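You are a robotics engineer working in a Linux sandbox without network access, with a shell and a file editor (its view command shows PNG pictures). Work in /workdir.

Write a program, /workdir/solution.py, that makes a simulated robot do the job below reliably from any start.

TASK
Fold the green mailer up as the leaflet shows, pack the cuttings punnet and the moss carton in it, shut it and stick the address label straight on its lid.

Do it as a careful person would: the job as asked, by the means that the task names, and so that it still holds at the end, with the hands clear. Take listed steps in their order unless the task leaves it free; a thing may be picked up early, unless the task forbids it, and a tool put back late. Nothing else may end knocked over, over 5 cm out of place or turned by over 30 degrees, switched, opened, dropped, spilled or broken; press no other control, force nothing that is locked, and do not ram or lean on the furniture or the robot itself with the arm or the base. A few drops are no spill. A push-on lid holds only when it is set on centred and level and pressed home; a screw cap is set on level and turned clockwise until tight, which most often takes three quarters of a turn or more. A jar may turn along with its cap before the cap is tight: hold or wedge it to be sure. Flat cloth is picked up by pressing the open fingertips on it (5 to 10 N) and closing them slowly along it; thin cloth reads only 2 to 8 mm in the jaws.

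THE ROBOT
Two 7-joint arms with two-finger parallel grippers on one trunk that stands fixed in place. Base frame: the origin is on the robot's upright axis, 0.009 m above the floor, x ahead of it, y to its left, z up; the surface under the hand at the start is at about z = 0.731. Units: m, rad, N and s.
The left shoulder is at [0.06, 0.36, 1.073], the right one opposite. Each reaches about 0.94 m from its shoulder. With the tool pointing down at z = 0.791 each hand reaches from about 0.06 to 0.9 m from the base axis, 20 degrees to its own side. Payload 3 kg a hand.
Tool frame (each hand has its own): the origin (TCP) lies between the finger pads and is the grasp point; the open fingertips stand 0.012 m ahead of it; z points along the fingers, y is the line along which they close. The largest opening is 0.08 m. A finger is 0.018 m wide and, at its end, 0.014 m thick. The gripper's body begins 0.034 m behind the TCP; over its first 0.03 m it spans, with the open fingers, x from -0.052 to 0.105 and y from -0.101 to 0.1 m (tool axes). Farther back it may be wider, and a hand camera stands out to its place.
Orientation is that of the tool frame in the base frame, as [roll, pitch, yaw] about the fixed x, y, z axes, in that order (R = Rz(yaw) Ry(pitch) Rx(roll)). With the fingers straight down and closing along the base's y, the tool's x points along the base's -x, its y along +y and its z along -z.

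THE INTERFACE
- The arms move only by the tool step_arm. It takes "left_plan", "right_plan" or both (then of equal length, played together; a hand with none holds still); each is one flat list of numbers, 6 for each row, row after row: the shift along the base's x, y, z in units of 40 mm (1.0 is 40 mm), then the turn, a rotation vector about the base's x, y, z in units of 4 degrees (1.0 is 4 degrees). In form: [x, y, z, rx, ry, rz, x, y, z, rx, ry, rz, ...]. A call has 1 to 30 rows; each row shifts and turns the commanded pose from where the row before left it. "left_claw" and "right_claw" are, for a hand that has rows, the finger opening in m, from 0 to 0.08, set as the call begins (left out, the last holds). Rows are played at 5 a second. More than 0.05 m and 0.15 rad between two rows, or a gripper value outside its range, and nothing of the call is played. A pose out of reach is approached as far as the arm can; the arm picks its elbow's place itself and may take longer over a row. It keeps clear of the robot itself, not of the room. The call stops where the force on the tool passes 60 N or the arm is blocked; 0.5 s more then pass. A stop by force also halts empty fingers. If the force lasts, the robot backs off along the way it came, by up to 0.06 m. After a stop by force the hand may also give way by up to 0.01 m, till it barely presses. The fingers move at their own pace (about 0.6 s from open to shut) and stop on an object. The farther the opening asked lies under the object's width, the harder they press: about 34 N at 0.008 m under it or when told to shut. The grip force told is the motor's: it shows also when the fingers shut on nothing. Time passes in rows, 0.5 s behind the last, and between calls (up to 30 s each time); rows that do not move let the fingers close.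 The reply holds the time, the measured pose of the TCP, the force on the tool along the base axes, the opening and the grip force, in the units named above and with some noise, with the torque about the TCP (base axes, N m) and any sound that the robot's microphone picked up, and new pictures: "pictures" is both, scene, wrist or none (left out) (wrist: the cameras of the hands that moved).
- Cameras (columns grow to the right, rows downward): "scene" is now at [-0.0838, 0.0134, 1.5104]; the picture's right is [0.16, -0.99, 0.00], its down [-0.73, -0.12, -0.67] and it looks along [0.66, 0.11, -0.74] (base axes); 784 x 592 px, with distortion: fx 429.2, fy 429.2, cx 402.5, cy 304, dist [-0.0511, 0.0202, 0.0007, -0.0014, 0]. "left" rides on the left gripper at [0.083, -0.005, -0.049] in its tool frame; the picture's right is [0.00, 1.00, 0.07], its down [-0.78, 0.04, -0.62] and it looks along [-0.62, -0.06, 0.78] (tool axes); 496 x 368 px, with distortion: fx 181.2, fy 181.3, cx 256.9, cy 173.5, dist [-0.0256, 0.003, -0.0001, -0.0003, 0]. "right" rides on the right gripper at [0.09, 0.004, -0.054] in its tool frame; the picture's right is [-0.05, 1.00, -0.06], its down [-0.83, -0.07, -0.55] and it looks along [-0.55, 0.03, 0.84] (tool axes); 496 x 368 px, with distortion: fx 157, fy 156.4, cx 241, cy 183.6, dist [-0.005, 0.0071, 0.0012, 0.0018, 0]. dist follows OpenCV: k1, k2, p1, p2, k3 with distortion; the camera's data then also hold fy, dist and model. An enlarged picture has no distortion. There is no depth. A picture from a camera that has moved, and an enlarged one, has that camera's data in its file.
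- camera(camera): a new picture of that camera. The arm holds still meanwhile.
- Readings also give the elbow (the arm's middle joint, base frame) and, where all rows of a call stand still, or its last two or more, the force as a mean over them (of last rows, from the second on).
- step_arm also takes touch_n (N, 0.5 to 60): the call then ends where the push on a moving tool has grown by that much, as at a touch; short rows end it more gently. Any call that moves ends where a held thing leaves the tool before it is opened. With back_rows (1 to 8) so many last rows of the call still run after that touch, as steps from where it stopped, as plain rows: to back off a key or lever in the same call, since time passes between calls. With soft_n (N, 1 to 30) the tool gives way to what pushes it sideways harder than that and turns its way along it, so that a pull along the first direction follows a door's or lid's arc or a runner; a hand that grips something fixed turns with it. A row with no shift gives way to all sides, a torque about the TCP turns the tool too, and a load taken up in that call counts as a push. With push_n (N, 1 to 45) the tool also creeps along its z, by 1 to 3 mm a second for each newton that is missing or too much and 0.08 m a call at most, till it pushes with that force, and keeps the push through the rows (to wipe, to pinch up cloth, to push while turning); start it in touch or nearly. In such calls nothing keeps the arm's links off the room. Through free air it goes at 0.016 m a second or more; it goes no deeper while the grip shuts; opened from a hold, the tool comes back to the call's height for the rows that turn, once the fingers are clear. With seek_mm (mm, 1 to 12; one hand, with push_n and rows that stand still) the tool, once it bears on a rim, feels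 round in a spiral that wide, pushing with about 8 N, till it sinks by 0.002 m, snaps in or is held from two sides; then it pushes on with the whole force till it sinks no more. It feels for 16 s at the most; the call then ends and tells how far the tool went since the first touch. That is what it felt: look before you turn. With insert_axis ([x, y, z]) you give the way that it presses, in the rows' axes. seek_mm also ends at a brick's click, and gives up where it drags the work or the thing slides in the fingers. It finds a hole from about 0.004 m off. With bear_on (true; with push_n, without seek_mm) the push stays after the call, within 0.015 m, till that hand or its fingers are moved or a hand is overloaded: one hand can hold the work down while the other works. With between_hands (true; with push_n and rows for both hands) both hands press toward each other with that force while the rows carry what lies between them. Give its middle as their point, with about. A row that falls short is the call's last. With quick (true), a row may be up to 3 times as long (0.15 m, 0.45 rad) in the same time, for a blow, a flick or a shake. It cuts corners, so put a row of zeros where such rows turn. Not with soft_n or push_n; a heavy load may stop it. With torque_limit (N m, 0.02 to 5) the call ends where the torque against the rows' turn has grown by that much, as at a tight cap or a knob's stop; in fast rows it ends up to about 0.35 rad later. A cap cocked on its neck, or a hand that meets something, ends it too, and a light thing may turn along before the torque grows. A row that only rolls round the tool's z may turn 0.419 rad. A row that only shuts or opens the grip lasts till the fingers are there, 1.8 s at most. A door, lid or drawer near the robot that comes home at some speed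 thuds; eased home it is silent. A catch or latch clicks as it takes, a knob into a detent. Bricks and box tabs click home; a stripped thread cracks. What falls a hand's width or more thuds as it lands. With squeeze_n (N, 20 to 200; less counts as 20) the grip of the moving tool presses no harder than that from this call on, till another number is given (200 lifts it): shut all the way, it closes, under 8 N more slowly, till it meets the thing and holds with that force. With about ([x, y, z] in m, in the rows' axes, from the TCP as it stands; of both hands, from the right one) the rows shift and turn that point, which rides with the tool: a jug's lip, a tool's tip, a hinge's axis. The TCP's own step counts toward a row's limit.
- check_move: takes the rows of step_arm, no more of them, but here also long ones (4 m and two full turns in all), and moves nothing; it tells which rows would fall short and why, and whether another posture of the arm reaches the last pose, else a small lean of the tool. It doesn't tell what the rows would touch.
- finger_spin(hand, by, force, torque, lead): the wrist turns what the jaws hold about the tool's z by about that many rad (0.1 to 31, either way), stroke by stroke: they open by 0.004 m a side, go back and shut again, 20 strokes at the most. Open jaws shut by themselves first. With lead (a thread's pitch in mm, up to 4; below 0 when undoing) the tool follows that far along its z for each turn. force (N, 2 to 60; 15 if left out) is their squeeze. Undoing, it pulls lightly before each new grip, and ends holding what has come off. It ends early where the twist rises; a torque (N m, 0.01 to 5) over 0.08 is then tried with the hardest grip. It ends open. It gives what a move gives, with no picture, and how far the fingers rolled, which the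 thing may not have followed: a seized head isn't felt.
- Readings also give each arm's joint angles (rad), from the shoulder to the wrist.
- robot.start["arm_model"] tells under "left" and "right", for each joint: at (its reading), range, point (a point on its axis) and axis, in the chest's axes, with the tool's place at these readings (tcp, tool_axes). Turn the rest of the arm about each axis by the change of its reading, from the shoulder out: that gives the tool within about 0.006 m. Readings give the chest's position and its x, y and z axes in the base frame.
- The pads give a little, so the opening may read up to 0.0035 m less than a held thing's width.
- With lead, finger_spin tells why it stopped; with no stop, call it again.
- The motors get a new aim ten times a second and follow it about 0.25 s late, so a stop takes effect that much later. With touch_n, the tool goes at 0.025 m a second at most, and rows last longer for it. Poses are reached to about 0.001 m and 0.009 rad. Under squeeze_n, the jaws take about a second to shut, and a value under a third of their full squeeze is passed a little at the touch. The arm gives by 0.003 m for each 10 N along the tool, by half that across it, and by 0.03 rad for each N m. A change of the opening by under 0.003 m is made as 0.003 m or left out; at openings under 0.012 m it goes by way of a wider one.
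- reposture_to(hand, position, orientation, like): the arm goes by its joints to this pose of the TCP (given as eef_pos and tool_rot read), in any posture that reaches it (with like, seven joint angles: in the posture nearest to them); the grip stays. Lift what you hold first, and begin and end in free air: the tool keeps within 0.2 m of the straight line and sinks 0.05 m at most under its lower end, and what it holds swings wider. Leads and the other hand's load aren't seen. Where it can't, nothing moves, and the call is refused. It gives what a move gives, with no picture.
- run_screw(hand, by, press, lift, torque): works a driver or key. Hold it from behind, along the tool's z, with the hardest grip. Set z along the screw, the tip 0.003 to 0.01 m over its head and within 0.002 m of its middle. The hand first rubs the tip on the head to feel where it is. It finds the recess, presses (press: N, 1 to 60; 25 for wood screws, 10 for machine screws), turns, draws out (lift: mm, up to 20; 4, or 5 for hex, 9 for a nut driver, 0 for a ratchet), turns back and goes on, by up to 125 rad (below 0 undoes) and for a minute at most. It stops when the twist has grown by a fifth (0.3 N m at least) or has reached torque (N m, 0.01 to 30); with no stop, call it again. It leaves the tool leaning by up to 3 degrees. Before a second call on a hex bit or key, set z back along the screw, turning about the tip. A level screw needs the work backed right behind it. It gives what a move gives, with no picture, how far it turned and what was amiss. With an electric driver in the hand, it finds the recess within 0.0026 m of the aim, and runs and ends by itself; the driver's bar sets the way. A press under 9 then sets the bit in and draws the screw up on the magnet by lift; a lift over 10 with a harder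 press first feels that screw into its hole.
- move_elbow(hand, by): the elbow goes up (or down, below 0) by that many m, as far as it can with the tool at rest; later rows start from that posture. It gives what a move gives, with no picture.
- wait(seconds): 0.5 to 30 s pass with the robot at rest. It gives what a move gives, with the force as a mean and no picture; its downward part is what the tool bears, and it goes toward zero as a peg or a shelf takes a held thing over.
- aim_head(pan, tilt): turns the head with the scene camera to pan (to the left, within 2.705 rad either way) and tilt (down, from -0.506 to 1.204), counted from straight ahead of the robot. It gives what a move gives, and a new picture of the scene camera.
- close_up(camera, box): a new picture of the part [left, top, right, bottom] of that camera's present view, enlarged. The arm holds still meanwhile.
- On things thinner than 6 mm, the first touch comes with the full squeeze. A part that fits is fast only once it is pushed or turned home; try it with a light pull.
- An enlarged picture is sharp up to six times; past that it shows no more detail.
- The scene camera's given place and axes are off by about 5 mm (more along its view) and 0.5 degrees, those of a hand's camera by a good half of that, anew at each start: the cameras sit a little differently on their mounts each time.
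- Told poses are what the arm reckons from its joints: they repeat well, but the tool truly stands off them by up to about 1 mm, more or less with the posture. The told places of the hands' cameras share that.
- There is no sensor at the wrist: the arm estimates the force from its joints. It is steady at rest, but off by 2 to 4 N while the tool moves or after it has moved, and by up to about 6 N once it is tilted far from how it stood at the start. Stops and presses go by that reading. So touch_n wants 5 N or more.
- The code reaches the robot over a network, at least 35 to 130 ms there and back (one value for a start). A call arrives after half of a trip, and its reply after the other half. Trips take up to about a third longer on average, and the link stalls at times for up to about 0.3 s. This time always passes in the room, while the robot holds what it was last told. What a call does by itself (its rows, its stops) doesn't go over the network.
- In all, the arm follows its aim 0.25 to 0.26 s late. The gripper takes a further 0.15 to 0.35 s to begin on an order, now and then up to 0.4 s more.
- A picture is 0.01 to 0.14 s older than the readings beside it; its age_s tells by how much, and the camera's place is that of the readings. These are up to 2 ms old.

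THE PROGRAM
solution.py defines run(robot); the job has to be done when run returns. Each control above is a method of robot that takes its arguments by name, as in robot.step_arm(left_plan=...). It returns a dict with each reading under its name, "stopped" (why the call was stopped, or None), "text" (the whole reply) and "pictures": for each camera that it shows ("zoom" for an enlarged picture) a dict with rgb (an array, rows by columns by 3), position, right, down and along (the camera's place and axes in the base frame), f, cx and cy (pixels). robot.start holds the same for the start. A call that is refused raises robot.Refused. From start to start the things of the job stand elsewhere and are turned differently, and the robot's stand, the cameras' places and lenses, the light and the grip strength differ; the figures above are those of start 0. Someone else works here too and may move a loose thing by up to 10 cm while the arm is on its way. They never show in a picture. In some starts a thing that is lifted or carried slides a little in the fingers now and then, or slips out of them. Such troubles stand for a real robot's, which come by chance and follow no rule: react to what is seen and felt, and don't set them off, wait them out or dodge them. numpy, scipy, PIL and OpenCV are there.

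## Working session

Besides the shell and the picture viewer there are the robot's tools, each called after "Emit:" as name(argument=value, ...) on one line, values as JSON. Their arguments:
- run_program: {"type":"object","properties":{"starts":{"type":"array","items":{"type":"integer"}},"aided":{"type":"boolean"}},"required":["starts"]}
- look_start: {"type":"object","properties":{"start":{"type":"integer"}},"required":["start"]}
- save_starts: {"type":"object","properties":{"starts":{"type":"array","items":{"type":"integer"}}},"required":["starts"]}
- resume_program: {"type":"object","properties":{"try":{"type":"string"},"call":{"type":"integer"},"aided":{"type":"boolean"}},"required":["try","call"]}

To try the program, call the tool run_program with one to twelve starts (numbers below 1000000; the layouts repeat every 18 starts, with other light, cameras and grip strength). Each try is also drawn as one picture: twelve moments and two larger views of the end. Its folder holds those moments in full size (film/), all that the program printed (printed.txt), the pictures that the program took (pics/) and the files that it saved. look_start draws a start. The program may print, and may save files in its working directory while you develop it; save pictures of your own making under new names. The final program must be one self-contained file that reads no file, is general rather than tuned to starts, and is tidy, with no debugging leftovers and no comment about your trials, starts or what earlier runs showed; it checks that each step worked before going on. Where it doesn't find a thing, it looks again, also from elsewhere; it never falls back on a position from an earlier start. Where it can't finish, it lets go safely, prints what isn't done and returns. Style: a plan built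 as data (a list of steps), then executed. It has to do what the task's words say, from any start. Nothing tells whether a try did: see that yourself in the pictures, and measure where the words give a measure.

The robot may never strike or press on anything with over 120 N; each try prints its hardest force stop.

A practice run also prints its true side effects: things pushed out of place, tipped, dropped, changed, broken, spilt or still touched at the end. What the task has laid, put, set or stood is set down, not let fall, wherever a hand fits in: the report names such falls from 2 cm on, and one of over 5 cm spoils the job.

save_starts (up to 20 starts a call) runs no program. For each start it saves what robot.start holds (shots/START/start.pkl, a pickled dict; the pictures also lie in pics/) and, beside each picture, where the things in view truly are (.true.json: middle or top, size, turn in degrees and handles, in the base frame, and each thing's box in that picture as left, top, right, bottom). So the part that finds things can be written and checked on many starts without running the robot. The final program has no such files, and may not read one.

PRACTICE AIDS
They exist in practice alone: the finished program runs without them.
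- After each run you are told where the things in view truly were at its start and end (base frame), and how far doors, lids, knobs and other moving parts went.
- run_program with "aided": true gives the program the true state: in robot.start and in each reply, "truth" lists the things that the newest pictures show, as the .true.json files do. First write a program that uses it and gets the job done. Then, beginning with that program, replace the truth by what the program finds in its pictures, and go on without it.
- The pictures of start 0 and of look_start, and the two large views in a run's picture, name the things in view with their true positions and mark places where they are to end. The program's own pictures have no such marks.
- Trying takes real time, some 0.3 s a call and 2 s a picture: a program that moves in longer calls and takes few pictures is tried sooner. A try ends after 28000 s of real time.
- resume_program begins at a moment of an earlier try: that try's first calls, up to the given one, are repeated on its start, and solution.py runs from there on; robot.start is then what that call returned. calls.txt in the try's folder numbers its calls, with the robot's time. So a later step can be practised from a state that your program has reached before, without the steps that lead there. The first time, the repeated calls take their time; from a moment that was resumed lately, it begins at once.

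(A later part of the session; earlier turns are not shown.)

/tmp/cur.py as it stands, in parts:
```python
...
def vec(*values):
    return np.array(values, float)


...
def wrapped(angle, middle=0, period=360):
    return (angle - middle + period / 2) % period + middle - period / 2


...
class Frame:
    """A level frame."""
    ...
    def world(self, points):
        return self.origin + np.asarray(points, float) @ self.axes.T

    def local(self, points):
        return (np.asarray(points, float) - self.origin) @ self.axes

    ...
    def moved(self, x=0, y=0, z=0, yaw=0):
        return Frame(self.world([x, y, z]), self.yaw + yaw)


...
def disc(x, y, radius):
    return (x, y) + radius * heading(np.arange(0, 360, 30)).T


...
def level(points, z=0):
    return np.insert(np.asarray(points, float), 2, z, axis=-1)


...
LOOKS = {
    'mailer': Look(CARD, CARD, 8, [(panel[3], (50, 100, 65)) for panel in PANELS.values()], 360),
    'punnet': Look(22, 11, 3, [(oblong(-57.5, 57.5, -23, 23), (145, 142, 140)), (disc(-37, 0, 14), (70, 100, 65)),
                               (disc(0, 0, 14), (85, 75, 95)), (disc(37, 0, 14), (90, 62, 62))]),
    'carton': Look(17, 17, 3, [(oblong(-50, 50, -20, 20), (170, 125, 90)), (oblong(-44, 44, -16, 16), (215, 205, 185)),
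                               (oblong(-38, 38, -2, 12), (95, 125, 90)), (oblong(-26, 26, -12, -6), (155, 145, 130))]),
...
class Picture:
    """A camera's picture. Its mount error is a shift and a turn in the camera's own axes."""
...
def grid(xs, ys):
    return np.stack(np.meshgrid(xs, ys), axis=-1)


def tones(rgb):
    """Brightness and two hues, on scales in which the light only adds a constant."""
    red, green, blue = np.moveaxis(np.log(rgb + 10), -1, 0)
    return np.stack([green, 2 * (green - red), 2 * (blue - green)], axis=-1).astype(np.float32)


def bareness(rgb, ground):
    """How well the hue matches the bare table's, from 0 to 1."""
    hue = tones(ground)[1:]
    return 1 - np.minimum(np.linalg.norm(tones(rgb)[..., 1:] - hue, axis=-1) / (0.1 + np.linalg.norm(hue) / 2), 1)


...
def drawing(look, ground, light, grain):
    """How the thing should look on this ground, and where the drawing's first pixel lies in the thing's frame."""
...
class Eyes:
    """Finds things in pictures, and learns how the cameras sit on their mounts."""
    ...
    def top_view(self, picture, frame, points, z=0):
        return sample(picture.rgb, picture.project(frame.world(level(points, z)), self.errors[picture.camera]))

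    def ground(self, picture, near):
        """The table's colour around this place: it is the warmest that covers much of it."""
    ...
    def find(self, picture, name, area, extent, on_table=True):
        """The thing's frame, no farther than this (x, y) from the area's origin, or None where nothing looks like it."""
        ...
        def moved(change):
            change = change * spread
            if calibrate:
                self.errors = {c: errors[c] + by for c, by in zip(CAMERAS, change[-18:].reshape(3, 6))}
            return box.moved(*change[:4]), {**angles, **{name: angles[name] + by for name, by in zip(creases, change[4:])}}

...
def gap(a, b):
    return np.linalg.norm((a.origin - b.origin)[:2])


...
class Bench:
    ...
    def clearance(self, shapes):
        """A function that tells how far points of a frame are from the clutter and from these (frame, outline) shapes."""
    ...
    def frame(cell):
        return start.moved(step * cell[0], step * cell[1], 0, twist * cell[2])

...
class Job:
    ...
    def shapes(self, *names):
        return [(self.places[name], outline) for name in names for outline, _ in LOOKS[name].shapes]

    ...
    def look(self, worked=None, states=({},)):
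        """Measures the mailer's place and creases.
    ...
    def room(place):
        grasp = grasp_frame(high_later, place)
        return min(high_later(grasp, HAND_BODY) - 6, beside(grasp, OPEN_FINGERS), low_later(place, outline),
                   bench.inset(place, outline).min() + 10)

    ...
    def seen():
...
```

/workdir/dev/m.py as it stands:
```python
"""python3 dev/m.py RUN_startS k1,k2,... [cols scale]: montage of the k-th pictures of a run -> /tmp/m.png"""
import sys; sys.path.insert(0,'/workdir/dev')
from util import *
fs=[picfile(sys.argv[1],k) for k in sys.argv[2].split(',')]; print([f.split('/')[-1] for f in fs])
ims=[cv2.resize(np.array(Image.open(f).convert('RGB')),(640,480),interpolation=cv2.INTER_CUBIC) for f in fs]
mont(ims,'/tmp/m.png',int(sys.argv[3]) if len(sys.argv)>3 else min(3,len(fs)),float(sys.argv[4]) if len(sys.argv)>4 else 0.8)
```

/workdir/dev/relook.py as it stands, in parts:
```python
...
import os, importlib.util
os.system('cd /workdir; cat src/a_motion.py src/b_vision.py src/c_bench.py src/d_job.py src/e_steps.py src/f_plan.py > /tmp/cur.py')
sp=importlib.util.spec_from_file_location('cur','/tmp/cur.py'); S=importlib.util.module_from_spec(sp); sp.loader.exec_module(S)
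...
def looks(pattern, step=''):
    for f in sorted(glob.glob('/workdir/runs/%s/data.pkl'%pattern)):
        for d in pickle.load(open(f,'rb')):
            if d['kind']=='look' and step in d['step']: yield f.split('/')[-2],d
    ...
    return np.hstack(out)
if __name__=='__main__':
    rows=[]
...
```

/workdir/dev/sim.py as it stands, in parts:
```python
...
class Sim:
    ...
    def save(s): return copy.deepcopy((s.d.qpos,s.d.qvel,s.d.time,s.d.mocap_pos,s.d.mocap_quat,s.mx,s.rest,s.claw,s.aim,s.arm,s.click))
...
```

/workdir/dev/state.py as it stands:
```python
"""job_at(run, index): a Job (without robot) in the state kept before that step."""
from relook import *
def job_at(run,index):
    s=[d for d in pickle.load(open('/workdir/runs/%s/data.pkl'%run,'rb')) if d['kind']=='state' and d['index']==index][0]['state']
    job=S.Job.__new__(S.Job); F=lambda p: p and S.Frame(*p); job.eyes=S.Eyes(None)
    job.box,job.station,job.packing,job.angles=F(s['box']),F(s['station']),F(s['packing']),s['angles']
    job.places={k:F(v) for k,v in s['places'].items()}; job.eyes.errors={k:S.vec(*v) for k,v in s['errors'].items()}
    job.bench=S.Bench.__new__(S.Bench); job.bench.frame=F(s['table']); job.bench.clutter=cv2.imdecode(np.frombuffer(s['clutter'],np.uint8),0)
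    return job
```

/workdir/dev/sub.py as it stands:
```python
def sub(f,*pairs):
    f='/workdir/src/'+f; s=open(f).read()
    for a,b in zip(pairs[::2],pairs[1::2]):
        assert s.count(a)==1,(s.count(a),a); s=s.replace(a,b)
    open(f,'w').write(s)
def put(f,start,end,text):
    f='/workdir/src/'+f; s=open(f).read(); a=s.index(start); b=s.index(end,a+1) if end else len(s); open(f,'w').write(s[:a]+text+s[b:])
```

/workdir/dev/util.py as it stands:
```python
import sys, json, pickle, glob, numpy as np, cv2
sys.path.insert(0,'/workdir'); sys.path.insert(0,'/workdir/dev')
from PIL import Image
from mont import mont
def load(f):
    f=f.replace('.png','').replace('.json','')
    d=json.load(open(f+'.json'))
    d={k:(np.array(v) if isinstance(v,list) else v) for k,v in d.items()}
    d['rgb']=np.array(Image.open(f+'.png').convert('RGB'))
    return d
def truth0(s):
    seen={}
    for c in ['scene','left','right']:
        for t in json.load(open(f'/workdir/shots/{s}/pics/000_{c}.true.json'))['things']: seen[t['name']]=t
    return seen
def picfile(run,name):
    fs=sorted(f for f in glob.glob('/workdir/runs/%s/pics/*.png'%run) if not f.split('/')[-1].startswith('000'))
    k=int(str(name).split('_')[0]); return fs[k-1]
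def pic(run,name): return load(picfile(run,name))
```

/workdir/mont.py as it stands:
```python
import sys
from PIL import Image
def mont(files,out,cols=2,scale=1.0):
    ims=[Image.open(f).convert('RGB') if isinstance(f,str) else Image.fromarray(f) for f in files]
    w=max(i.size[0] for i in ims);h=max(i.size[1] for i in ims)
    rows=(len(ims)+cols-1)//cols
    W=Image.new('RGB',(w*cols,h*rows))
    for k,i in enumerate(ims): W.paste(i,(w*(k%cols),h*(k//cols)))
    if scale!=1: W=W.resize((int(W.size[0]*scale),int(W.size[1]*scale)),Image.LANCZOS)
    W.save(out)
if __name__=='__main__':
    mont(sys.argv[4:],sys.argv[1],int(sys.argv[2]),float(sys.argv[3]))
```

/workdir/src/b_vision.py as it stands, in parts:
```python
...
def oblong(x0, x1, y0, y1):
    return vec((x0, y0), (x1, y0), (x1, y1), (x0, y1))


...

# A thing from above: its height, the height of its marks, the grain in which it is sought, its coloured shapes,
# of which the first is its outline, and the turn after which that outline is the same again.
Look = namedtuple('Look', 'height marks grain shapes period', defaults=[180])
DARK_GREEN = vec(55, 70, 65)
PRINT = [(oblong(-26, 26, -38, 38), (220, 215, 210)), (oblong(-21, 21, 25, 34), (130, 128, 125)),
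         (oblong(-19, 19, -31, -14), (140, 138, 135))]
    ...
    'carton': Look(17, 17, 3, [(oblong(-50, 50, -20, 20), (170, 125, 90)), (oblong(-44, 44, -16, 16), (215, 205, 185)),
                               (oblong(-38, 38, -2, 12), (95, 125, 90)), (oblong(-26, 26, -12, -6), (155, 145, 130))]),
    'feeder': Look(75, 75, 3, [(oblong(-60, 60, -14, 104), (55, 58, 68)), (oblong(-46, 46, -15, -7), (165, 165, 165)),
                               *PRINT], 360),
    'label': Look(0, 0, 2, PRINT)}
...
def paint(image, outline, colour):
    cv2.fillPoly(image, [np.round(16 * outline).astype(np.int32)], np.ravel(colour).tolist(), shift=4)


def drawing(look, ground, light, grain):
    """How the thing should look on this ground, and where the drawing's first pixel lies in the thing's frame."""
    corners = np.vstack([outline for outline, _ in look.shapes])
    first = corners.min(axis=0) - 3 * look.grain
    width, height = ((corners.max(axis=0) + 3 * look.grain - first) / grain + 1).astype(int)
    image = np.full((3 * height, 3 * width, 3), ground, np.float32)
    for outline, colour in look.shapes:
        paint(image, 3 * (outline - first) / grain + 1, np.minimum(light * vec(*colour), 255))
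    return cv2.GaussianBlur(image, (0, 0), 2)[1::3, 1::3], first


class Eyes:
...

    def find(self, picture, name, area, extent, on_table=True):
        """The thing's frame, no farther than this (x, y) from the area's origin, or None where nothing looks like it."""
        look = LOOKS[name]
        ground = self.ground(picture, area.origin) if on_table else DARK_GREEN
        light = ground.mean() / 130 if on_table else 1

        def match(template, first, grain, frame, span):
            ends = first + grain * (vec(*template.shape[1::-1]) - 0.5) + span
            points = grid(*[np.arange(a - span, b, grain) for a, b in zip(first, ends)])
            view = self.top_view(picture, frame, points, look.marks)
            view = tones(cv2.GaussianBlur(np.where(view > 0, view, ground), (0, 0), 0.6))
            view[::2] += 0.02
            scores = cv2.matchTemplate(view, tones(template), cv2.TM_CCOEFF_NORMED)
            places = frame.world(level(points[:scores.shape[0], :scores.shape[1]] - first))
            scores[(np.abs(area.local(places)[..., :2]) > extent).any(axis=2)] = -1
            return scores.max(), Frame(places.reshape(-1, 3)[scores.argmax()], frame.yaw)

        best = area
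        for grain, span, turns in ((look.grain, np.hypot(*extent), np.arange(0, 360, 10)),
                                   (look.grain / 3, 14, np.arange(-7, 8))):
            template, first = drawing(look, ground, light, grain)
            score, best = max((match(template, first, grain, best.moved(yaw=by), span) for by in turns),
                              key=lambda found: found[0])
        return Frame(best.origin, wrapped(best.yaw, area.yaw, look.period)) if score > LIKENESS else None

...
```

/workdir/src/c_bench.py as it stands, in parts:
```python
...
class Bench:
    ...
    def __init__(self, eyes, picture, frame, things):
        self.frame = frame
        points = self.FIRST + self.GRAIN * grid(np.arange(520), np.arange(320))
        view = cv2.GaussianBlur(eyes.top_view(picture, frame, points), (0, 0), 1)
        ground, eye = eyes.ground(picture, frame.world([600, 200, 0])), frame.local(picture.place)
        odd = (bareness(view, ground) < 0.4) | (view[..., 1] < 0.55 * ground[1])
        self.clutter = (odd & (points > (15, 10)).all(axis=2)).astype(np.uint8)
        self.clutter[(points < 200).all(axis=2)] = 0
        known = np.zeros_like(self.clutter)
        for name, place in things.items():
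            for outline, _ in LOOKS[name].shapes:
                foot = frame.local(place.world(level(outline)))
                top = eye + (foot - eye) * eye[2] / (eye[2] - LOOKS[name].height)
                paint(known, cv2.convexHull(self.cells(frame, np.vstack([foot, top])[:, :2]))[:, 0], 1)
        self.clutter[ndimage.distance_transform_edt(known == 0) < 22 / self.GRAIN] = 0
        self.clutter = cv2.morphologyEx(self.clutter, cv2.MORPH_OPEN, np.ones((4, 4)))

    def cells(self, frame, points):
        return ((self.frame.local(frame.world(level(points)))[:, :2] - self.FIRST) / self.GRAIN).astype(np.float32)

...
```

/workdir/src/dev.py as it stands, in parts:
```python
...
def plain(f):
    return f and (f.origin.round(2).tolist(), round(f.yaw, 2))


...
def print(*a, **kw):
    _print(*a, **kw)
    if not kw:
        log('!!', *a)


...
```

Emit:
resume_program(try="079_start167", call=31, aided=true)

```text
start 167: the program ran to its end; ended at 71 s after 3 calls; force stops 1, the hardest at 60 N; side effects: the hand isn't clear of pk cuttings; picture: runs/081_start167/film.png
truly, at the start (base frame, m): green mailer middle [0.608, 0.361, 0.736], turned -168.0 degrees; cuttings punnet middle [0.576, 0.036, 0.745], turned -162.0 degrees; green mailer inside top [0.609, 0.357, 0.737], turned -168.0 degrees; moss carton middle [0.51, -0.251, 0.743], turned -84.0 degrees; address label middle [0.543, -0.083, 0.81], turned -71.0 degrees; green mailer front wall middle [0.591, 0.442, 0.736], turned to 0.0 degrees (shut 90.0, open 0.0); green mailer right outer wall middle [0.491, 0.336, 0.736], turned to -0.0 degrees (shut 90.0, open 0.0); green mailer back wall middle [0.626, 0.28, 0.736], turned to -0.0 degrees (shut 90.0, open 0.0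); green mailer right front ear middle [0.486, 0.418, 0.736], turned to -0.0 degrees (shut 90.0, open 0.0); green mailer right back ear middle [0.52, 0.259, 0.736], turned to 0.0 degrees (shut 90.0, open 0.0); label feeder middle [0.586, -0.068, 0.772], turned -71.0 degrees; green mailer right wall top middle [0.457, 0.328, 0.736], turned to -0.0 degrees (shut 90.0, open 0.0); green mailer left outer wall middle [0.725, 0.387, 0.736], turned to -0.0 degrees (shut 90.0, open 0.0); green mailer left front ear middle [0.696, 0.464, 0.736], turned to -0.0 degrees (shut 90.0, open 0.0); green mailer right inner wall middle [0.424, 0.321, 0.736], turned to -0.0 degrees (shut 90.0, open 0.0); green mailer left back ear middle [0.731, 0.304, 0.736], turned to 0.0 degrees (shut 90.0, open 0.0)
truly, at the end (base frame, m): green mailer middle [0.607, 0.38, 0.736], turned -170.0 degrees; cuttings punnet middle [0.442, -0.025, 0.745], turned 96.0 degrees; green mailer inside top [0.608, 0.376, 0.737], turned -170.0 degrees; moss carton middle [0.51, -0.251, 0.743], turned -84.0 degrees; label feeder middle [0.586, -0.068, 0.772], turned -71.0 degrees; green mailer right lid wing middle [0.536, 0.201, 0.736], turned to 0.0 degrees (shut 90.0, open 0.0); green mailer tuck flap middle [0.648, 0.141, 0.736], turned to -0.0 degrees (shut 90.0, open 0.0); green mailer lid middle [0.635, 0.218, 0.736], turned to 0.0 degrees (shut 90.0, open 0.0); green mailer right back ear middle [0.515, 0.281, 0.736], turned to 0.0 degrees (shut 90.0, open 0.0); mailer leaflet middle [0.78, -0.138, 0.876], turned -89.0 degrees; green mailer back wall middle [0.621, 0.298, 0.736], turned to -0.0 degrees (shut 90.0, open 0.0); green mailer right inner wall middle [0.421, 0.348, 0.736], turned to 0.0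 degrees (shut 90.0, open 0.0); green mailer right wall top middle [0.455, 0.354, 0.736], turned to 0.0 degrees (shut 90.0, open 0.0); green mailer right outer wall middle [0.489, 0.36, 0.736], turned to -0.0 degrees (shut 90.0, open 0.0); green mailer left lid wing middle [0.734, 0.234, 0.736], turned to 0.0 degrees (shut 90.0, open 0.0); green mailer right front ear middle [0.488, 0.442, 0.736], turned to 0.0 degrees (shut 90.0, open 0.0)
truly, parts that move: green mailer front wall turns from 90 (shut) to 0 (open) degrees: 0 at the start, 0 to 0 on the way, 0 at the end; green mailer right outer wall turns from 90 (shut) to 0 (open) degrees: -0 at the start, -0 to -0 on the way, -0 at the end; green mailer back wall turns from 90 (shut) to 0 (open) degrees: -0 at the start, -0 to -0 on the way, -0 at the end; green mailer right front ear turns from 90 (shut) to 0 (open) degrees: -0 at the start, -0 to -0 on the way, 0 at the end; green mailer right back ear turns from 90 (shut) to 0 (open) degrees: 0 at the start, 0 to 0 on the way, 0 at the end; green mailer right wall top turns from 90 (shut) to 0 (open) degrees: -0 at the start, -0 to -0 on the way, 0 at the end; green mailer left outer wall turns from 90 (shut) to 0 (open) degrees: -0 at the start, -0 to -0 on the way, 0 at the end; green mailer left front ear turns from 90 (shut) to 0 (open) degrees: -0 at the start, -0 to -0 on the way, -0 at the end
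time_s: 70.5
left_eef_pos: [0.5001, 0.4399, 1.1221]
left_tool_rot: [3.14, -0.004, -3.141]
left_force: [0.9, 1.2, 0.3]
left_moment: [-0.07, 0.18, -0.06]
left_opening: 0.0799
left_grasp_force: 0.1
left_joint angles: [-0.171, -0.337, -0.007, 2.297, -0.005, 1.185, -0.176]
left_elbow: [0.033, 0.3558, 1.398]
right_eef_pos: [0.4436, -0.0173, 0.7677]
right_tool_rot: [-3.14, 0.0, -3.009]
right_force: [3.6, -0.1, 0.1]
right_moment: [-0.06, 0.39, -0.12]
right_opening: 0.056
right_grasp_force: 0.1
right_joint angles: [0.735, 0.499, -0.005, 2.313, 0.003, 0.332, 0.593]
right_elbow: [0.226, -0.2101, 1.3111]
right joints allow a turn about the tool's z of: [2.269, -5.061]
chest position: [-0.0, 0.0002, 1.0729]
chest axes: [[1.0, 0.0, 0.0], [0.0, 1.0, -0.0001], [0.0, 0.0001, 1.0]]
head pan, tilt: [0.113, 0.845]
stops so far: 1, the hardest at 60 N
stopped in row 5 (right hand): the force on the tool pass
{'cuttings punnet': ([0.442, -0.025, 0.745], 96.0, 0), 'moss carton': ([0.51, -0.251, 0.743], -84.0, 0), 'label feeder': ([0.586, -0.068, 0.772], -71.0, 0)}
```

```bash
cd /workdir && ls runs/081_start167/pics | tail -6; python3 dev/m.py 081_start167 2,3 2 0.9
```

```text
042_scene.json
042_scene.png
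043_right.json
043_right.png
044_zoom.json
044_zoom.png
['043_right.png', '044_zoom.png']
```

View /tmp/m.png

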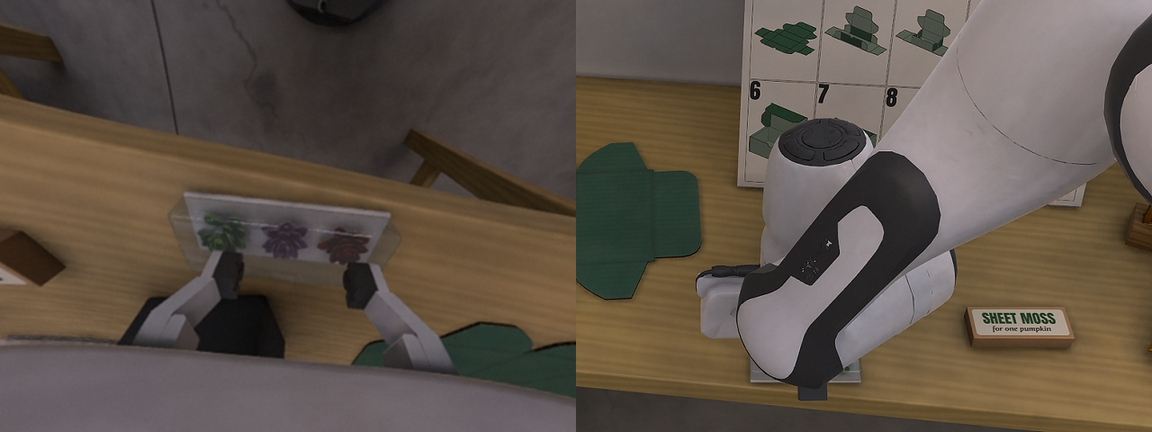

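```bash
cd /workdir && cat > dev/finds.py <<'EOF'
"""Scores of all item finds: python3 dev/finds.py 'glob'"""
from relook import *
import inspect, textwrap
from multiprocessing import Pool
cv2.setNumThreads(1)
src=textwrap.dedent(inspect.getsource(S.Eyes.find)); i=src.rindex('    return ')
exec(src[:i]+'    return score, Frame(best.origin, wrapped(best.yaw, area.yaw, look.period))\n',S.__dict__)
def one(a):
    run,d=a; e=S.Eyes(None); e.errors=dict(d['errors']); cam=d['file'].split('_')[1].replace('zoom','scene'); area=S.Frame(*d['area'])
    sc,f=S.find(e,S.Picture(cam,pic(run,d['file'])),d['name'],area,d['extent'],d['extent'][0]>100)
    return run,d['file'],d['name'],d['extent'][0],round(float(sc),2),round(S.gap(f,area)),S.plain(f) if hasattr(S,'plain') else (f.origin.round().tolist(),round(f.yaw))
if __name__=='__main__':
    L=[(f.split('/')[-2],d) for g in sys.argv[1:] for f in sorted(glob.glob('/workdir/runs/%s/data.pkl'%g)) for d in pickle.load(open(f,'rb')) if d['kind']=='find' and d['name']!='mailer']
    R=Pool(2).map(one,L); pickle.dump(R,open('/tmp/finds.pkl','wb'))
    for key in sorted({(r[2],r[1].split('_')[1],r[3]) for r in R}):
        rs=[r for r in R if (r[2],r[1].split('_')[1],r[3])==key]
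        print(key,len(rs),'median',np.median([r[4] for r in rs]),' '.join('%.2f/%d(%s:%s)'%(r[4],r[5],r[0][-3:],r[1][:3]) for r in sorted(rs,key=lambda r:r[4])[:22 if key[2]==120 else 5]), 'max',max(r[4] for r in rs))
EOF
cd dev && time python3 finds.py '062_*' '075_*' '079_*'
```

```text
('carton', 'right', 35) 36 median 0.71 0.59/9(149:130) 0.61/7(137:118) 0.62/1(149:131) 0.63/3(167:146) 0.64/4(135:121) max 0.78
('carton', 'right', 120) 72 median 0.705 0.51/6(146:011) 0.53/0(148:122) 0.56/3(135:009) 0.56/1(146:012) 0.57/1(135:010) 0.58/5(146:129) 0.58/6(157:110) 0.59/42(148:119) 0.59/14(149:127) 0.59/1(153:009) 0.60/2(155:009) 0.60/2(155:010) 0.61/0(148:120) 0.61/2(153:010) 0.62/5(148:115) 0.62/2(158:117) 0.63/3(135:118) 0.63/80(143:116) 0.63/0(148:123) 0.63/1(166:214) 0.64/3(137:009) 0.65/2(137:010) max 0.86
('carton', 'scene', 350) 36 median 0.665 0.34/119(146:007) 0.39/116(157:007) 0.55/149(153:007) 0.59/162(141:007) 0.60/159(154:007) max 0.8
('feeder', 'scene', 350) 36 median 0.625 0.56/38(142:005) 0.57/79(150:005) 0.57/81(157:005) 0.58/75(146:005) 0.58/58(167:005) max 0.71
('label', 'zoom', 4) 34 median 0.2 0.18/5(139:138) 0.18/5(149:150) 0.19/5(127:134) 0.19/5(130:149) 0.19/5(141:138) max 0.23
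('label', 'zoom', 40) 34 median 0.8 0.78/1(138:145) 0.78/3(141:136) 0.78/3(145:132) 0.79/2(127:132) 0.79/1(140:157) max 0.85
('label', 'zoom', 70) 68 median 0.755 0.69/22(155:139) 0.69/22(155:144) 0.70/23(172:156) 0.71/22(138:157) 0.71/19(154:154) max 0.83
('punnet', 'right', 35) 35 median 0.81 0.75/0(156:115) 0.77/1(149:123) 0.77/2(155:108) 0.78/1(133:118) 0.78/2(160:123) max 0.85
('punnet', 'right', 120) 94 median 0.82 0.29/166(167:020) 0.31/4(149:010) 0.32/124(167:014) 0.33/71(167:018) 0.33/155(167:019) 0.35/129(167:013) 0.36/2(160:011) 0.37/1(160:012) 0.37/94(167:012) 0.38/34(167:015) 0.38/94(167:016) 0.40/61(167:011) 0.41/114(167:017) 0.43/68(167:010) 0.48/4(149:009) 0.49/96(160:010) 0.49/3(167:009) 0.58/1(150:010) 0.61/5(158:110) 0.67/1(172:114) 0.68/2(154:117) 0.69/2(150:009) max 0.91
('punnet', 'scene', 350) 36 median 0.83 0.47/127(157:006) 0.57/139(156:006) 0.58/109(146:006) 0.60/114(153:006) 0.72/138(147:006) max 0.89
('punnet', 'scene', 400) 1 median 0.8 0.80/154(167:021) max 0.8
real	1m49.091s
user	3m27.772s
sys	0m5.494s
```

```bash
cd /workdir/dev && cat > /tmp/fs.py <<'EOF'
import sys; sys.path.insert(0,'/workdir/dev')
from finds import *
from state import job_at
def two(run):
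    D=pickle.load(open('/workdir/runs/%s/data.pkl'%run,'rb')); d=[d for d in D if d['kind']=='look' and 'press' in d['step']][-1]; job=job_at(run,26); out=[]
    p=S.Picture('scene',pic(run,d['files'][0])); room=job.bench.clearance(job.shapes('feeder')+[(job.box,S.OPEN_BOX[0])])
    for name in S.ITEMS:
        sc,f=S.find(job.eyes,p,name,job.bench.frame.moved(600,180),(400,175)); out.append('%s %.2f %s room %.0f'%(name[0],sc,job.bench.frame.local(f.origin)[:2].round(),room(f,S.rim(S.LOOKS[name].shapes[0][0]))))
    return run[-3:]+' '+' | '.join(out)
if __name__=='__main__':
    print('\n'.join(Pool(2).map(two,[r.split('/')[-1] for r in sorted(glob.glob('/workdir/runs/079_*'))])))
EOF
python3 /tmp/fs.py; python3 - <<'EOF'
import sys; sys.path.insert(0,'/workdir/dev')
from util import *
ims=[]
for run,k,box in (('075_start146','7',(330,230,630,455)),('079_start157','7',(380,200,680,425)),('075_start160','6',(330,200,630,425)),('075_start160','10',None),('075_start160','11',None),('075_start149','10',None)):
    im=Image.open(picfile(run,k)).convert('RGB'); ims.append(np.array((im.crop(box) if box else im).resize((480,360),Image.BICUBIC)))
mont(ims,'/tmp/m.png',3,1)
EOF
```

```text
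145 p 0.38 [620. 200.] room -56 | c 0.54 [999. 152.] room -55
151 p 0.49 [576. 227.] room -57 | c 0.48 [999. 153.] room -31
155 p 0.54 [601. 221.] room -57 | c 0.42 [589. 215.] room -50
157 p 0.29 [995.  67.] room -12 | c 0.32 [300. 143.] room -57
159 p 0.41 [513. 234.] room -35 | c 0.35 [1000.  171.] room -19
161 p 0.36 [970. 137.] room -23 | c 0.41 [984. 188.] room -16
164 p 0.38 [958. 159.] room -51 | c 0.47 [412.  77.] room -40
165 p 0.49 [615. 229.] room -57 | c 0.56 [993. 219.] room -19
166 p 0.33 [991. 211.] room -22 | c 0.38 [450.  24.] room -38
167 p 0.52 [997. 121.] room -20 | c 0.51 [993. 121.] room -20
172 p 0.40 [589. 183.] room -55 | c 0.32 [1000.  148.] room -18
178 p 0.33 [705. 318.] room -9 | c 0.37 [903. 354.] room -46
```

View /tmp/m.png

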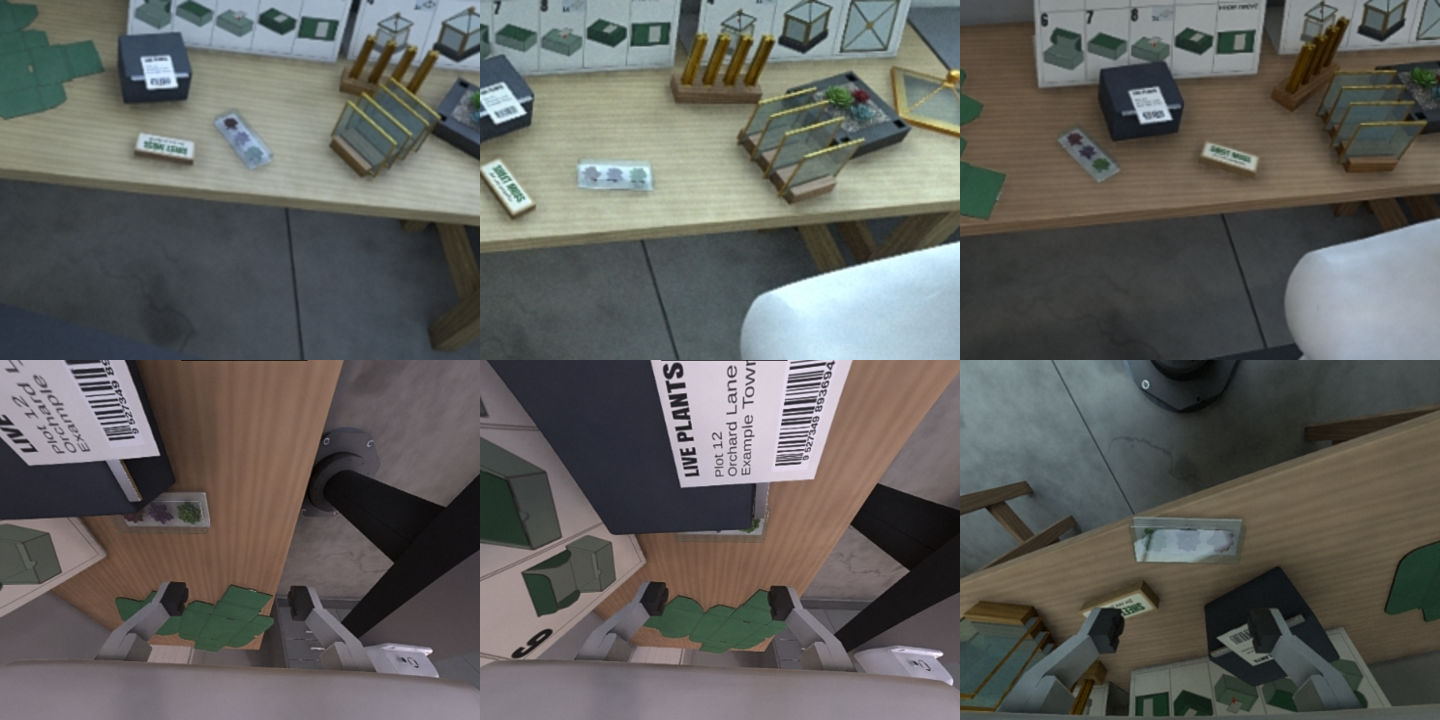

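```bash
cd /workdir/dev && cat > margin.py <<'EOF'
"""True vs best false score of coarse item search, for variants."""
from relook import *
from multiprocessing import Pool
cv2.setNumThreads(1); G=S
def scan(e,picture,name,area,extent,true,power):
    look=G.LOOKS[name]; ground=e.ground(picture,area.origin); grain=look.grain; span=np.hypot(*extent); out={}
    tp={p:G.drawing(look,ground,(ground.mean()/130)**p,grain) for p in power}; template,first=tp[power[0]]
    ring=(np.abs(template-ground).max(axis=2)<1).astype(np.float32); ring/=ring.sum()
    for by in np.arange(0,360,10):
        frame=area.moved(yaw=by); ends=first+grain*(G.vec(*template.shape[1::-1])-.5)+span
        points=G.grid(*[np.arange(a-span,b,grain) for a,b in zip(first,ends)]); view=e.top_view(picture,frame,points,look.marks)
        rgb=cv2.GaussianBlur(np.where(view>0,view,ground),(0,0),.6); view=G.tones(rgb); view[::2]+=.02
        b=G.bareness(rgb,ground); b=((b>.4)&(rgb[...,1]>.55*ground[1])).astype(np.float32); bare=cv2.matchTemplate(b,ring,cv2.TM_CCORR)
        places=frame.world(G.level(points[:bare.shape[0],:bare.shape[1]]-first)); ok=(np.abs(area.local(places)[...,:2])<=extent).all(axis=2)
        d=np.linalg.norm((places-true.origin)[...,:2],axis=2); near=(d<12)&(abs(G.wrapped(frame.yaw-true.yaw,0,180))<12)
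        for p in power:
            sc=cv2.matchTemplate(view,G.tones(tp[p][0]),cv2.TM_CCOEFF_NORMED)
            for k,s in (('plain',sc),('ring',sc*bare),('soft',sc*np.minimum(bare/.7,1))):
                o=out.setdefault((p,k),[0,0]); o[0]=max(o[0],s[near].max(initial=0)); o[1]=max(o[1],s[ok&(d>25)].max())
    return out
def one(a):
    run,d=a; e=G.Eyes(None); e.errors=dict(d['errors']); cam=d['file'].split('_')[1]
    return run.split('start')[1]+':'+d['file'][:3],d['name'],cam,scan(e,G.Picture(cam,pic(run,d['file'])),d['name'],G.Frame(*d['area']),d['extent'],G.Frame(*d['found']),(1,.5,0))
if __name__=='__main__':
    L={}
    for f in sorted(glob.glob('/workdir/runs/0[4-9]*/data.pkl')):
        run=f.split('/')[-2]
        for d in pickle.load(open(f,'rb')):
            if d['kind']=='find' and d['name'] in('punnet','carton','feeder') and d['found'] and d['extent'][0]>100 and ('scene' in d['file'] or G.gap(G.Frame(*d['found']),G.Frame(*d['area']))<15 and run[:3] in('062','075','079')): L[run.split('start')[1],d['file'],d['name']]=run,d
    R=Pool(2).map(one,list(L.values())); pickle.dump(R,open('/tmp/margin.pkl','wb'))
    for key in sorted({r[1:3] for r in R}):
        rs=[r for r in R if r[1:3]==key]; print(key,len(rs))
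        for v in rs[0][3]:
            print('  ',v,'min true %.2f max false %.2f'%(min(r[3][v][0] for r in rs),max(r[3][v][1] for r in rs)),' '.join('%.2f/%.2f(%s)'%(*r[3][v],r[0]) for r in sorted(rs,key=lambda r:r[3][v][0]-r[3][v][1])[:3]))
EOF
time timeout 570 python3 margin.py
```

```text
('carton', 'right') 69
   (1, 'plain') min true 0.54 max false 0.54 0.56/0.36(148:122) 0.54/0.32(146:011) 0.62/0.39(135:009)
   (1, 'ring') min true 0.37 max false 0.49 0.37/0.26(155:010) 0.49/0.30(158:117) 0.45/0.24(146:011)
   (1, 'soft') min true 0.52 max false 0.54 0.52/0.37(155:010) 0.54/0.32(146:011) 0.62/0.39(135:009)
   (0.5, 'plain') min true 0.53 max false 0.59 0.53/0.31(146:011) 0.67/0.44(155:009) 0.70/0.46(137:009)
   (0.5, 'ring') min true 0.38 max false 0.53 0.38/0.26(155:010) 0.44/0.24(146:011) 0.54/0.32(158:117)
   (0.5, 'soft') min true 0.53 max false 0.59 0.54/0.38(155:010) 0.53/0.31(146:011) 0.70/0.46(137:009)
   (0, 'plain') min true 0.51 max false 0.60 0.51/0.30(146:011) 0.68/0.45(158:117) 0.69/0.45(155:009)
   (0, 'ring') min true 0.39 max false 0.57 0.39/0.27(155:010) 0.54/0.38(158:117) 0.43/0.23(146:011)
   (0, 'soft') min true 0.51 max false 0.60 0.56/0.38(155:010) 0.51/0.30(146:011) 0.71/0.47(137:009)
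('carton', 'scene') 58
   (1, 'plain') min true 0.39 max false 0.62 0.40/0.33(5:007) 0.39/0.30(146:007) 0.44/0.32(157:007)
   (1, 'ring') min true 0.25 max false 0.54 0.33/0.31(115:007) 0.25/0.20(5:007) 0.27/0.20(146:007)
   (1, 'soft') min true 0.36 max false 0.62 0.47/0.44(115:007) 0.36/0.28(5:007) 0.38/0.29(146:007)
   (0.5, 'plain') min true 0.39 max false 0.61 0.39/0.34(5:007) 0.39/0.30(146:007) 0.43/0.32(157:007)
   (0.5, 'ring') min true 0.23 max false 0.53 0.23/0.21(5:007) 0.36/0.29(115:007) 0.27/0.20(146:007)
   (0.5, 'soft') min true 0.33 max false 0.61 0.33/0.30(5:007) 0.39/0.29(146:007) 0.51/0.41(115:007)
   (0, 'plain') min true 0.39 max false 0.60 0.39/0.35(5:007) 0.41/0.32(157:007) 0.39/0.30(146:007)
   (0, 'ring') min true 0.23 max false 0.52 0.23/0.22(5:007) 0.27/0.20(146:007) 0.38/0.27(115:007)
   (0, 'soft') min true 0.33 max false 0.60 0.33/0.31(5:007) 0.41/0.32(157:007) 0.39/0.29(146:007)
('feeder', 'scene') 58
   (1, 'plain') min true 0.52 max false 0.58 0.58/0.54(142:005) 0.52/0.48(10:005) 0.59/0.54(167:005)
   (1, 'ring') min true 0.14 max false 0.50 0.20/0.50(165:005) 0.14/0.41(16:005) 0.18/0.45(155:005)
   (1, 'soft') min true 0.20 max false 0.58 0.20/0.50(16:005) 0.22/0.50(178:005) 0.21/0.47(160:005)
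   (0.5, 'plain') min true 0.54 max false 0.58 0.59/0.57(142:005) 0.55/0.52(5:005) 0.54/0.48(10:005)
   (0.5, 'ring') min true 0.14 max false 0.50 0.20/0.50(165:005) 0.18/0.45(5:005) 0.14/0.41(16:005)
   (0.5, 'soft') min true 0.21 max false 0.58 0.21/0.50(16:005) 0.23/0.51(178:005) 0.23/0.49(160:005)
   (0, 'plain') min true 0.53 max false 0.59 0.58/0.59(142:005) 0.53/0.52(5:005) 0.56/0.50(157:005)
   (0, 'ring') min true 0.15 max false 0.50 0.20/0.50(165:005) 0.17/0.46(5:005) 0.15/0.42(16:005)
   (0, 'soft') min true 0.21 max false 0.58 0.21/0.51(16:005) 0.24/0.51(178:005) 0.25/0.52(5:005)
('punnet', 'right') 78
   (1, 'plain') min true 0.30 max false 0.65 0.30/0.29(149:010) 0.50/0.45(167:009) 0.36/0.29(160:011)
   (1, 'ring') min true 0.20 max false 0.57 0.20/0.21(160:011) 0.21/0.21(160:012) 0.21/0.19(149:010)
   (1, 'soft') min true 0.29 max false 0.65 0.29/0.29(160:011) 0.30/0.28(160:012) 0.29/0.25(149:010)
   (0.5, 'plain') min true 0.34 max false 0.64 0.34/0.31(160:011) 0.35/0.30(160:012) 0.49/0.43(167:009)
   (0.5, 'ring') min true 0.19 max false 0.55 0.19/0.23(160:011) 0.20/0.22(160:012) 0.25/0.22(149:009)
   (0.5, 'soft') min true 0.27 max false 0.64 0.27/0.31(160:011) 0.28/0.30(160:012) 0.35/0.29(149:009)
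   (0, 'plain') min true 0.31 max false 0.62 0.31/0.32(160:011) 0.32/0.32(160:012) 0.46/0.40(167:009)
   (0, 'ring') min true 0.18 max false 0.54 0.18/0.24(160:011) 0.18/0.23(160:012) 0.22/0.21(149:009)
   (0, 'soft') min true 0.25 max false 0.62 0.25/0.32(160:011) 0.26/0.31(160:012) 0.32/0.28(149:009)
('punnet', 'scene') 59
   (1, 'plain') min true 0.46 max false 0.62 0.46/0.33(157:006) 0.56/0.37(156:006) 0.66/0.46(10:006)
   (1, 'ring') min true 0.21 max false 0.53 0.21/0.30(146:006) 0.30/0.32(2:006) 0.25/0.25(157:006)
   (1, 'soft') min true 0.30 max false 0.62 0.30/0.39(146:006) 0.42/0.39(2:006) 0.35/0.30(157:006)
   (0.5, 'plain') min true 0.45 max false 0.62 0.45/0.33(157:006) 0.67/0.47(10:006) 0.59/0.39(146:006)
   (0.5, 'ring') min true 0.21 max false 0.54 0.21/0.30(146:006) 0.30/0.31(2:006) 0.24/0.24(157:006)
   (0.5, 'soft') min true 0.30 max false 0.62 0.30/0.39(146:006) 0.35/0.30(157:006) 0.43/0.38(2:006)
   (0, 'plain') min true 0.45 max false 0.62 0.57/0.47(144:006) 0.45/0.33(157:006) 0.67/0.51(130:006)
   (0, 'ring') min true 0.21 max false 0.55 0.35/0.47(144:006) 0.21/0.30(146:006) 0.30/0.31(2:006)
   (0, 'soft') min true 0.30 max false 0.62 0.30/0.38(146:006) 0.50/0.47(144:006) 0.35/0.30(157:006)
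real	4m12.729s
user	8m13.417s
sys	0m1.947s
```

```bash
cd /workdir/dev && python3 - <<'EOF'
from relook import *
rows=[]
for name,half in (('carton',(75,50)),('punnet',(75,50)),('feeder',(165,110))):
    row=[]
    for run in ('075_start146','079_start157','075_start153','062_start142','079_start167','075_start156'):
        d=[d for d in pickle.load(open('/workdir/runs/%s/data.pkl'%run,'rb')) if d['kind']=='find' and d['name']==name][0]
        e=S.Eyes(None); e.errors=d['errors']; p=S.Picture('scene',pic(run,d['file'])); f=S.Frame(*d['found']).moved(0,15*(name=='feeder'))
        v=e.top_view(p,f,S.grid(np.linspace(-half[0],half[0],225),np.linspace(half[1],-half[1],150)),S.LOOKS[name].marks); row.append(v)
        if name=='carton': print(run,e.ground(p,S.Frame(*d['area']).origin),np.median(v[:12].reshape(-1,3),axis=0))
    rows.append(np.hstack(row))
Image.fromarray(np.vstack(rows).clip(0,255).astype(np.uint8)).save('/tmp/m.png')
EOF
```

```text
075_start146 [133.05664  134.9961   118.032715] [142.8623  146.23438 132.49072]
079_start157 [141.90234 144.44824 118.875  ] [164.89697 169.93652 148.44824]
075_start153 [117.27344   97.74805   89.768555] [120.765625 101.125     93.125   ]
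062_start142 [97.10156 83.32324 42.5459 ] [104.6875    89.59375   47.493652]
079_start167 [121.67871  97.86035  61.76758] [124.896484 100.75      64.95117 ]
075_start156 [109.387695  86.53662   68.890625] [110.96582  87.53076  69.37793]
```

View /tmp/m.png

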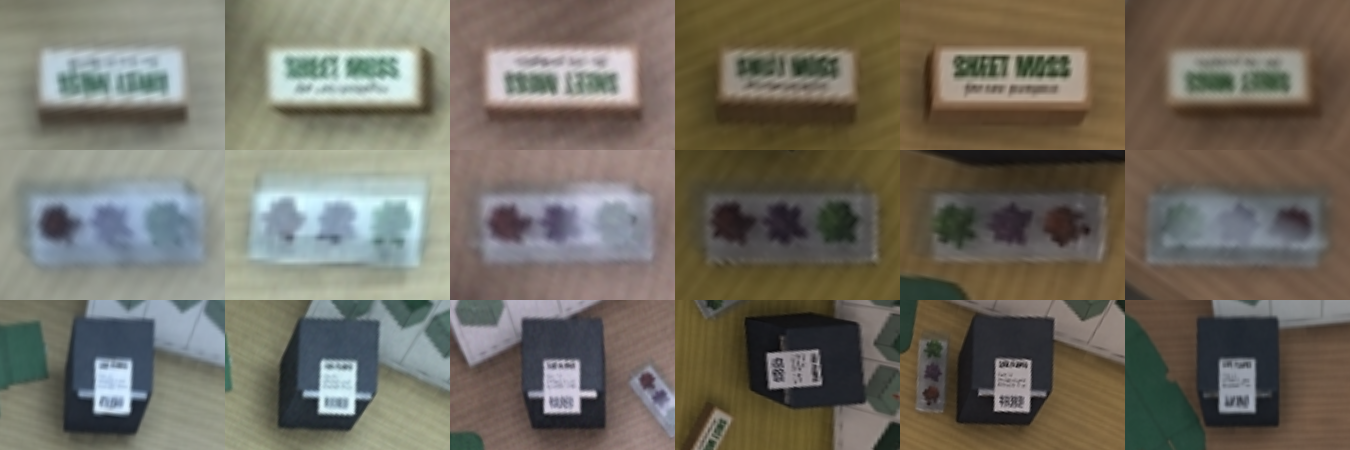

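```bash
cd /workdir/dev && cp ../src/b_vision.py /tmp/b_old.py && python3 - <<'EOF'
from sub import *
sub('b_vision.py','''# A thing from above: its height, the height of its marks, the grain in which it is sought, its coloured shapes,
# of which the first is its outline, and the turn after which that outline is the same again.
Look = namedtuple('Look', 'height marks grain shapes period', defaults=[180])''','''# A thing from above: its height, the height of its marks, the grain in which it is sought, its coloured shapes,
# of which the first is its outline, the turn after which that outline is the same again, and its sides' colour.
Look = namedtuple('Look', 'height marks grain shapes period sides', defaults=[180, None])''',
'''(oblong(-26, 26, -12, -6), (155, 145, 130))]),''','''(oblong(-26, 26, -12, -6), (155, 145, 130))],
                   sides=(95, 68, 45)),''',
'''*PRINT], 360),''','''*PRINT], 360, (28, 30, 35)),''',
'''def drawing(look, ground, light, grain):
    """How the thing should look on this ground, and where the drawing's first pixel lies in the thing's frame."""
    corners = np.vstack([outline for outline, _ in look.shapes])
''','''def hull(*outlines):
    return cv2.convexHull(np.vstack(outlines).astype(np.float32))[:, 0]


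def drawing(look, ground, light, grain, eye):
    """How the thing should look on this ground from this eye, and where the drawing's first pixel lies in its frame."""
    shapes, top = look.shapes, look.shapes[0][0]
    if look.sides:
        shapes = [(hull(top, top + (eye[:2] - top) * look.height / eye[2]), look.sides), *shapes]
    corners = np.vstack([outline for outline, _ in shapes])
''','''    for outline, colour in look.shapes:
        paint(image''','''    for outline, colour in shapes:
        paint(image''',
'''        def match(template, first, grain, frame, span):
''','''        def match(frame, grain, span):
            template, first = drawing(look, ground, light, grain, frame.local(picture.place))
''','''            template, first = drawing(look, ground, light, grain)
            score, best = max((match(template, first, grain, best.moved(yaw=by), span) for by in turns),
                              key=lambda found: found[0])''','''            score, best = max((match(best.moved(yaw=by), grain, span) for by in turns), key=lambda found: found[0])''')
sub('c_bench.py','cv2.convexHull(self.cells(frame, np.vstack([foot, top])[:, :2]))[:, 0]','self.cells(frame, hull(foot[:, :2], top[:, :2]))')
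EOF
cat > margin.py <<'EOF'
"""Survey finds against the layout's truth: fine score, error, coarse true score vs best rival."""
from finds import *
NAMES={'punnet':'cuttings punnet','carton':'moss carton','feeder':'address label'}
s2=src[:i].replace('def find','def scan').replace('        return scores.max(),','        REC.append((grain,frame.yaw,scores,places))\n        return scores.max(),')
exec('REC=[]\n'+s2+'    return score, best\n',S.__dict__)
def two(a):
    run,d=a; e=S.Eyes(None); e.errors=dict(d['errors']); n=int(run.split('start')[1]); t=truth0(n%18)[NAMES[d['name']]]; T=S.Frame(1000*np.array(t['centre']),t['yaw']); per=S.LOOKS[d['name']].period
    S.REC.clear(); sc,f=S.scan(e,S.Picture('scene',pic(run,d['file'])),d['name'],S.Frame(*d['area']),d['extent']); tr=fa=0
    for g,yaw,s,pl in S.REC[:36]:
        D=np.linalg.norm((pl-T.origin)[...,:2],axis=2); a=abs(S.wrapped(yaw-T.yaw,0,per))
        if a<15: tr=max(tr,s[D<15].max())
        fa=max(fa,s.max() if a>35 else s[D>70].max())
    return n,d['name'],sc,tr,fa,*T.local(f.origin)[:2],S.wrapped(f.yaw-T.yaw,0,per)
if __name__=='__main__':
    L={}
    for f in sorted(glob.glob('/workdir/runs/0[4-9]*/data.pkl')):
        run=f.split('/')[-2]
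        for d in pickle.load(open(f,'rb')):
            if d['kind']=='find' and d['name'] in NAMES and d['extent'][0]==350: L[run.split('start')[1],d['name']]=run,d
    R=Pool(2).map(two,list(L.values()))
    for name in NAMES:
        rs=[r for r in R if r[1]==name]; a=np.array([r[2:] for r in rs])
        print(name,len(rs),'score min %.2f median %.2f; rival max %.2f; err mean'%(a[:,0].min(),np.median(a[:,0]),a[:,2].max()),a[:,3:].mean(0).round(1),'max',np.abs(a[:,3:]).max(0).round(1),' '.join('%.2f/%.2f(%d)'%(r[3],r[4],r[0]) for r in sorted(rs,key=lambda r:r[3]-r[4])[:5]))
EOF
time timeout 570 python3 margin.py
```

```text
punnet 58 score min 0.47 median 0.83; rival max 0.52; err mean [-0.3 -0.  -0.3] max [5.  4.1 2.4] 0.46/0.33(157) 0.59/0.39(146) 0.56/0.34(156) 0.61/0.39(2) 0.62/0.35(153)
carton 58 score min 0.69 median 0.82; rival max 0.56; err mean [-0.5 -0.1 -0. ] max [5.4 7.4 1.2] 0.78/0.55(7) 0.80/0.56(136) 0.71/0.47(172) 0.79/0.55(13) 0.69/0.44(157)
feeder 58 score min 0.77 median 0.82; rival max 0.62; err mean [1.5 2.  0.1] max [4.1 6.9 1.6] 0.79/0.62(142) 0.76/0.56(138) 0.81/0.61(16) 0.76/0.56(15) 0.81/0.60(178)
real	1m46.393s
user	3m26.122s
sys	0m2.748s
```

```bash
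cd /workdir/dev && cat > /tmp/opt.py <<'EOF'
import sys; sys.path.insert(0,'/workdir/dev')
from relook import *
from scipy.optimize import minimize
V=[]; seen=set(); look=S.LOOKS['punnet']
for f in sorted(glob.glob('/workdir/runs/0[4-9]*/data.pkl')):
    run=f.split('/')[-2]
    for d in pickle.load(open(f,'rb')):
        if d['kind']=='find' and d['name']=='punnet' and d['found'] and (run[-3:],d['file']) not in seen and ('scene' in d['file'] or S.gap(S.Frame(*d['found']),S.Frame(*d['area']))<15 and run[:3] in('062','075','079')):
            tag=run[-3:]+':'+d['file'][:5]
            if tag[:7] in('160:011','160:012','149:009','167:009'): continue
            seen.add((run[-3:],d['file'])); e=S.Eyes(None); e.errors=d['errors']; p=S.Picture(d['file'].split('_')[1],pic(run,d['file'])); on=d['extent'][0]>100
            g=e.ground(p,S.Frame(*d['area']).origin) if on else S.DARK_GREEN; F=S.Frame(*d['found'])
            t,first=S.drawing(look,g,1,3,None); vs=[]
            for yaw in (0,180):
                v=e.top_view(p,F.moved(yaw=yaw),first+3*S.grid(np.arange(t.shape[1]),np.arange(t.shape[0])),11); vs.append(S.tones(cv2.GaussianBlur(v,(0,0),.6)))
            V.append((tag,g,g.mean()/130 if on else 1,vs))
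def mk(x):
    x=x.reshape(-1,3); return look._replace(shapes=[(S.oblong(-57.5,57.5,-23,23),x[0]),(S.oblong(-52,52,-16,16),x[1]),(S.disc(-37,0,14),x[2]),(S.disc(0,0,14),x[3]),(S.disc(37,0,14),x[4])])
def scores(lk):
    return np.array([max(cv2.matchTemplate(v,t,cv2.TM_CCOEFF_NORMED)[0,0] for v in vs) for _,g,l,vs in V for t in [S.tones(S.drawing(lk,g,l,3,None)[0])]])
def show(lk):
    s=scores(lk); print('median %.2f'%np.median(s),' '.join('%.2f(%s)'%(s[i],V[i][0]) for i in s.argsort()[:8]))
print(len(V)); show(look)
x0=np.array([135,132,130,165,163,165,90,115,85,105,95,115,100,72,72.]); show(mk(x0))
r=minimize(lambda x:np.mean((1-scores(mk(x)))**3)*100+1e-5*((x-x0)**2).sum(),x0,method='L-BFGS-B',options=dict(eps=1.,maxiter=25)); print(r.x.round().reshape(-1,3)); show(mk(r.x))
EOF
time python3 /tmp/opt.py
```

```text
168
median 0.85 0.31(149:010_r) 0.48(157:006_s) 0.59(156:006_s) 0.59(146:006_s) 0.60(150:010_r) 0.61(rt2:006_s) 0.61(158:110_r) 0.62(153:006_s)
median 0.86 0.41(149:010_r) 0.53(157:006_s) 0.65(150:010_r) 0.65(146:006_s) 0.70(rt2:006_s) 0.70(158:110_r) 0.70(153:006_s) 0.71(154:117_r)
[[137. 142. 144.]
 [153. 162. 173.]
 [ 77. 101.  83.]
 [ 90.  84. 109.]
 [ 77.  62.  69.]]
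median 0.87 0.45(149:010_r) 0.65(157:006_s) 0.67(150:010_r) 0.72(158:110_r) 0.73(172:114_r) 0.73(rt9:006_s) 0.74(rt2:006_s) 0.74(156:006_s)
real	2m59.955s
user	2m59.504s
sys	0m0.507s
```

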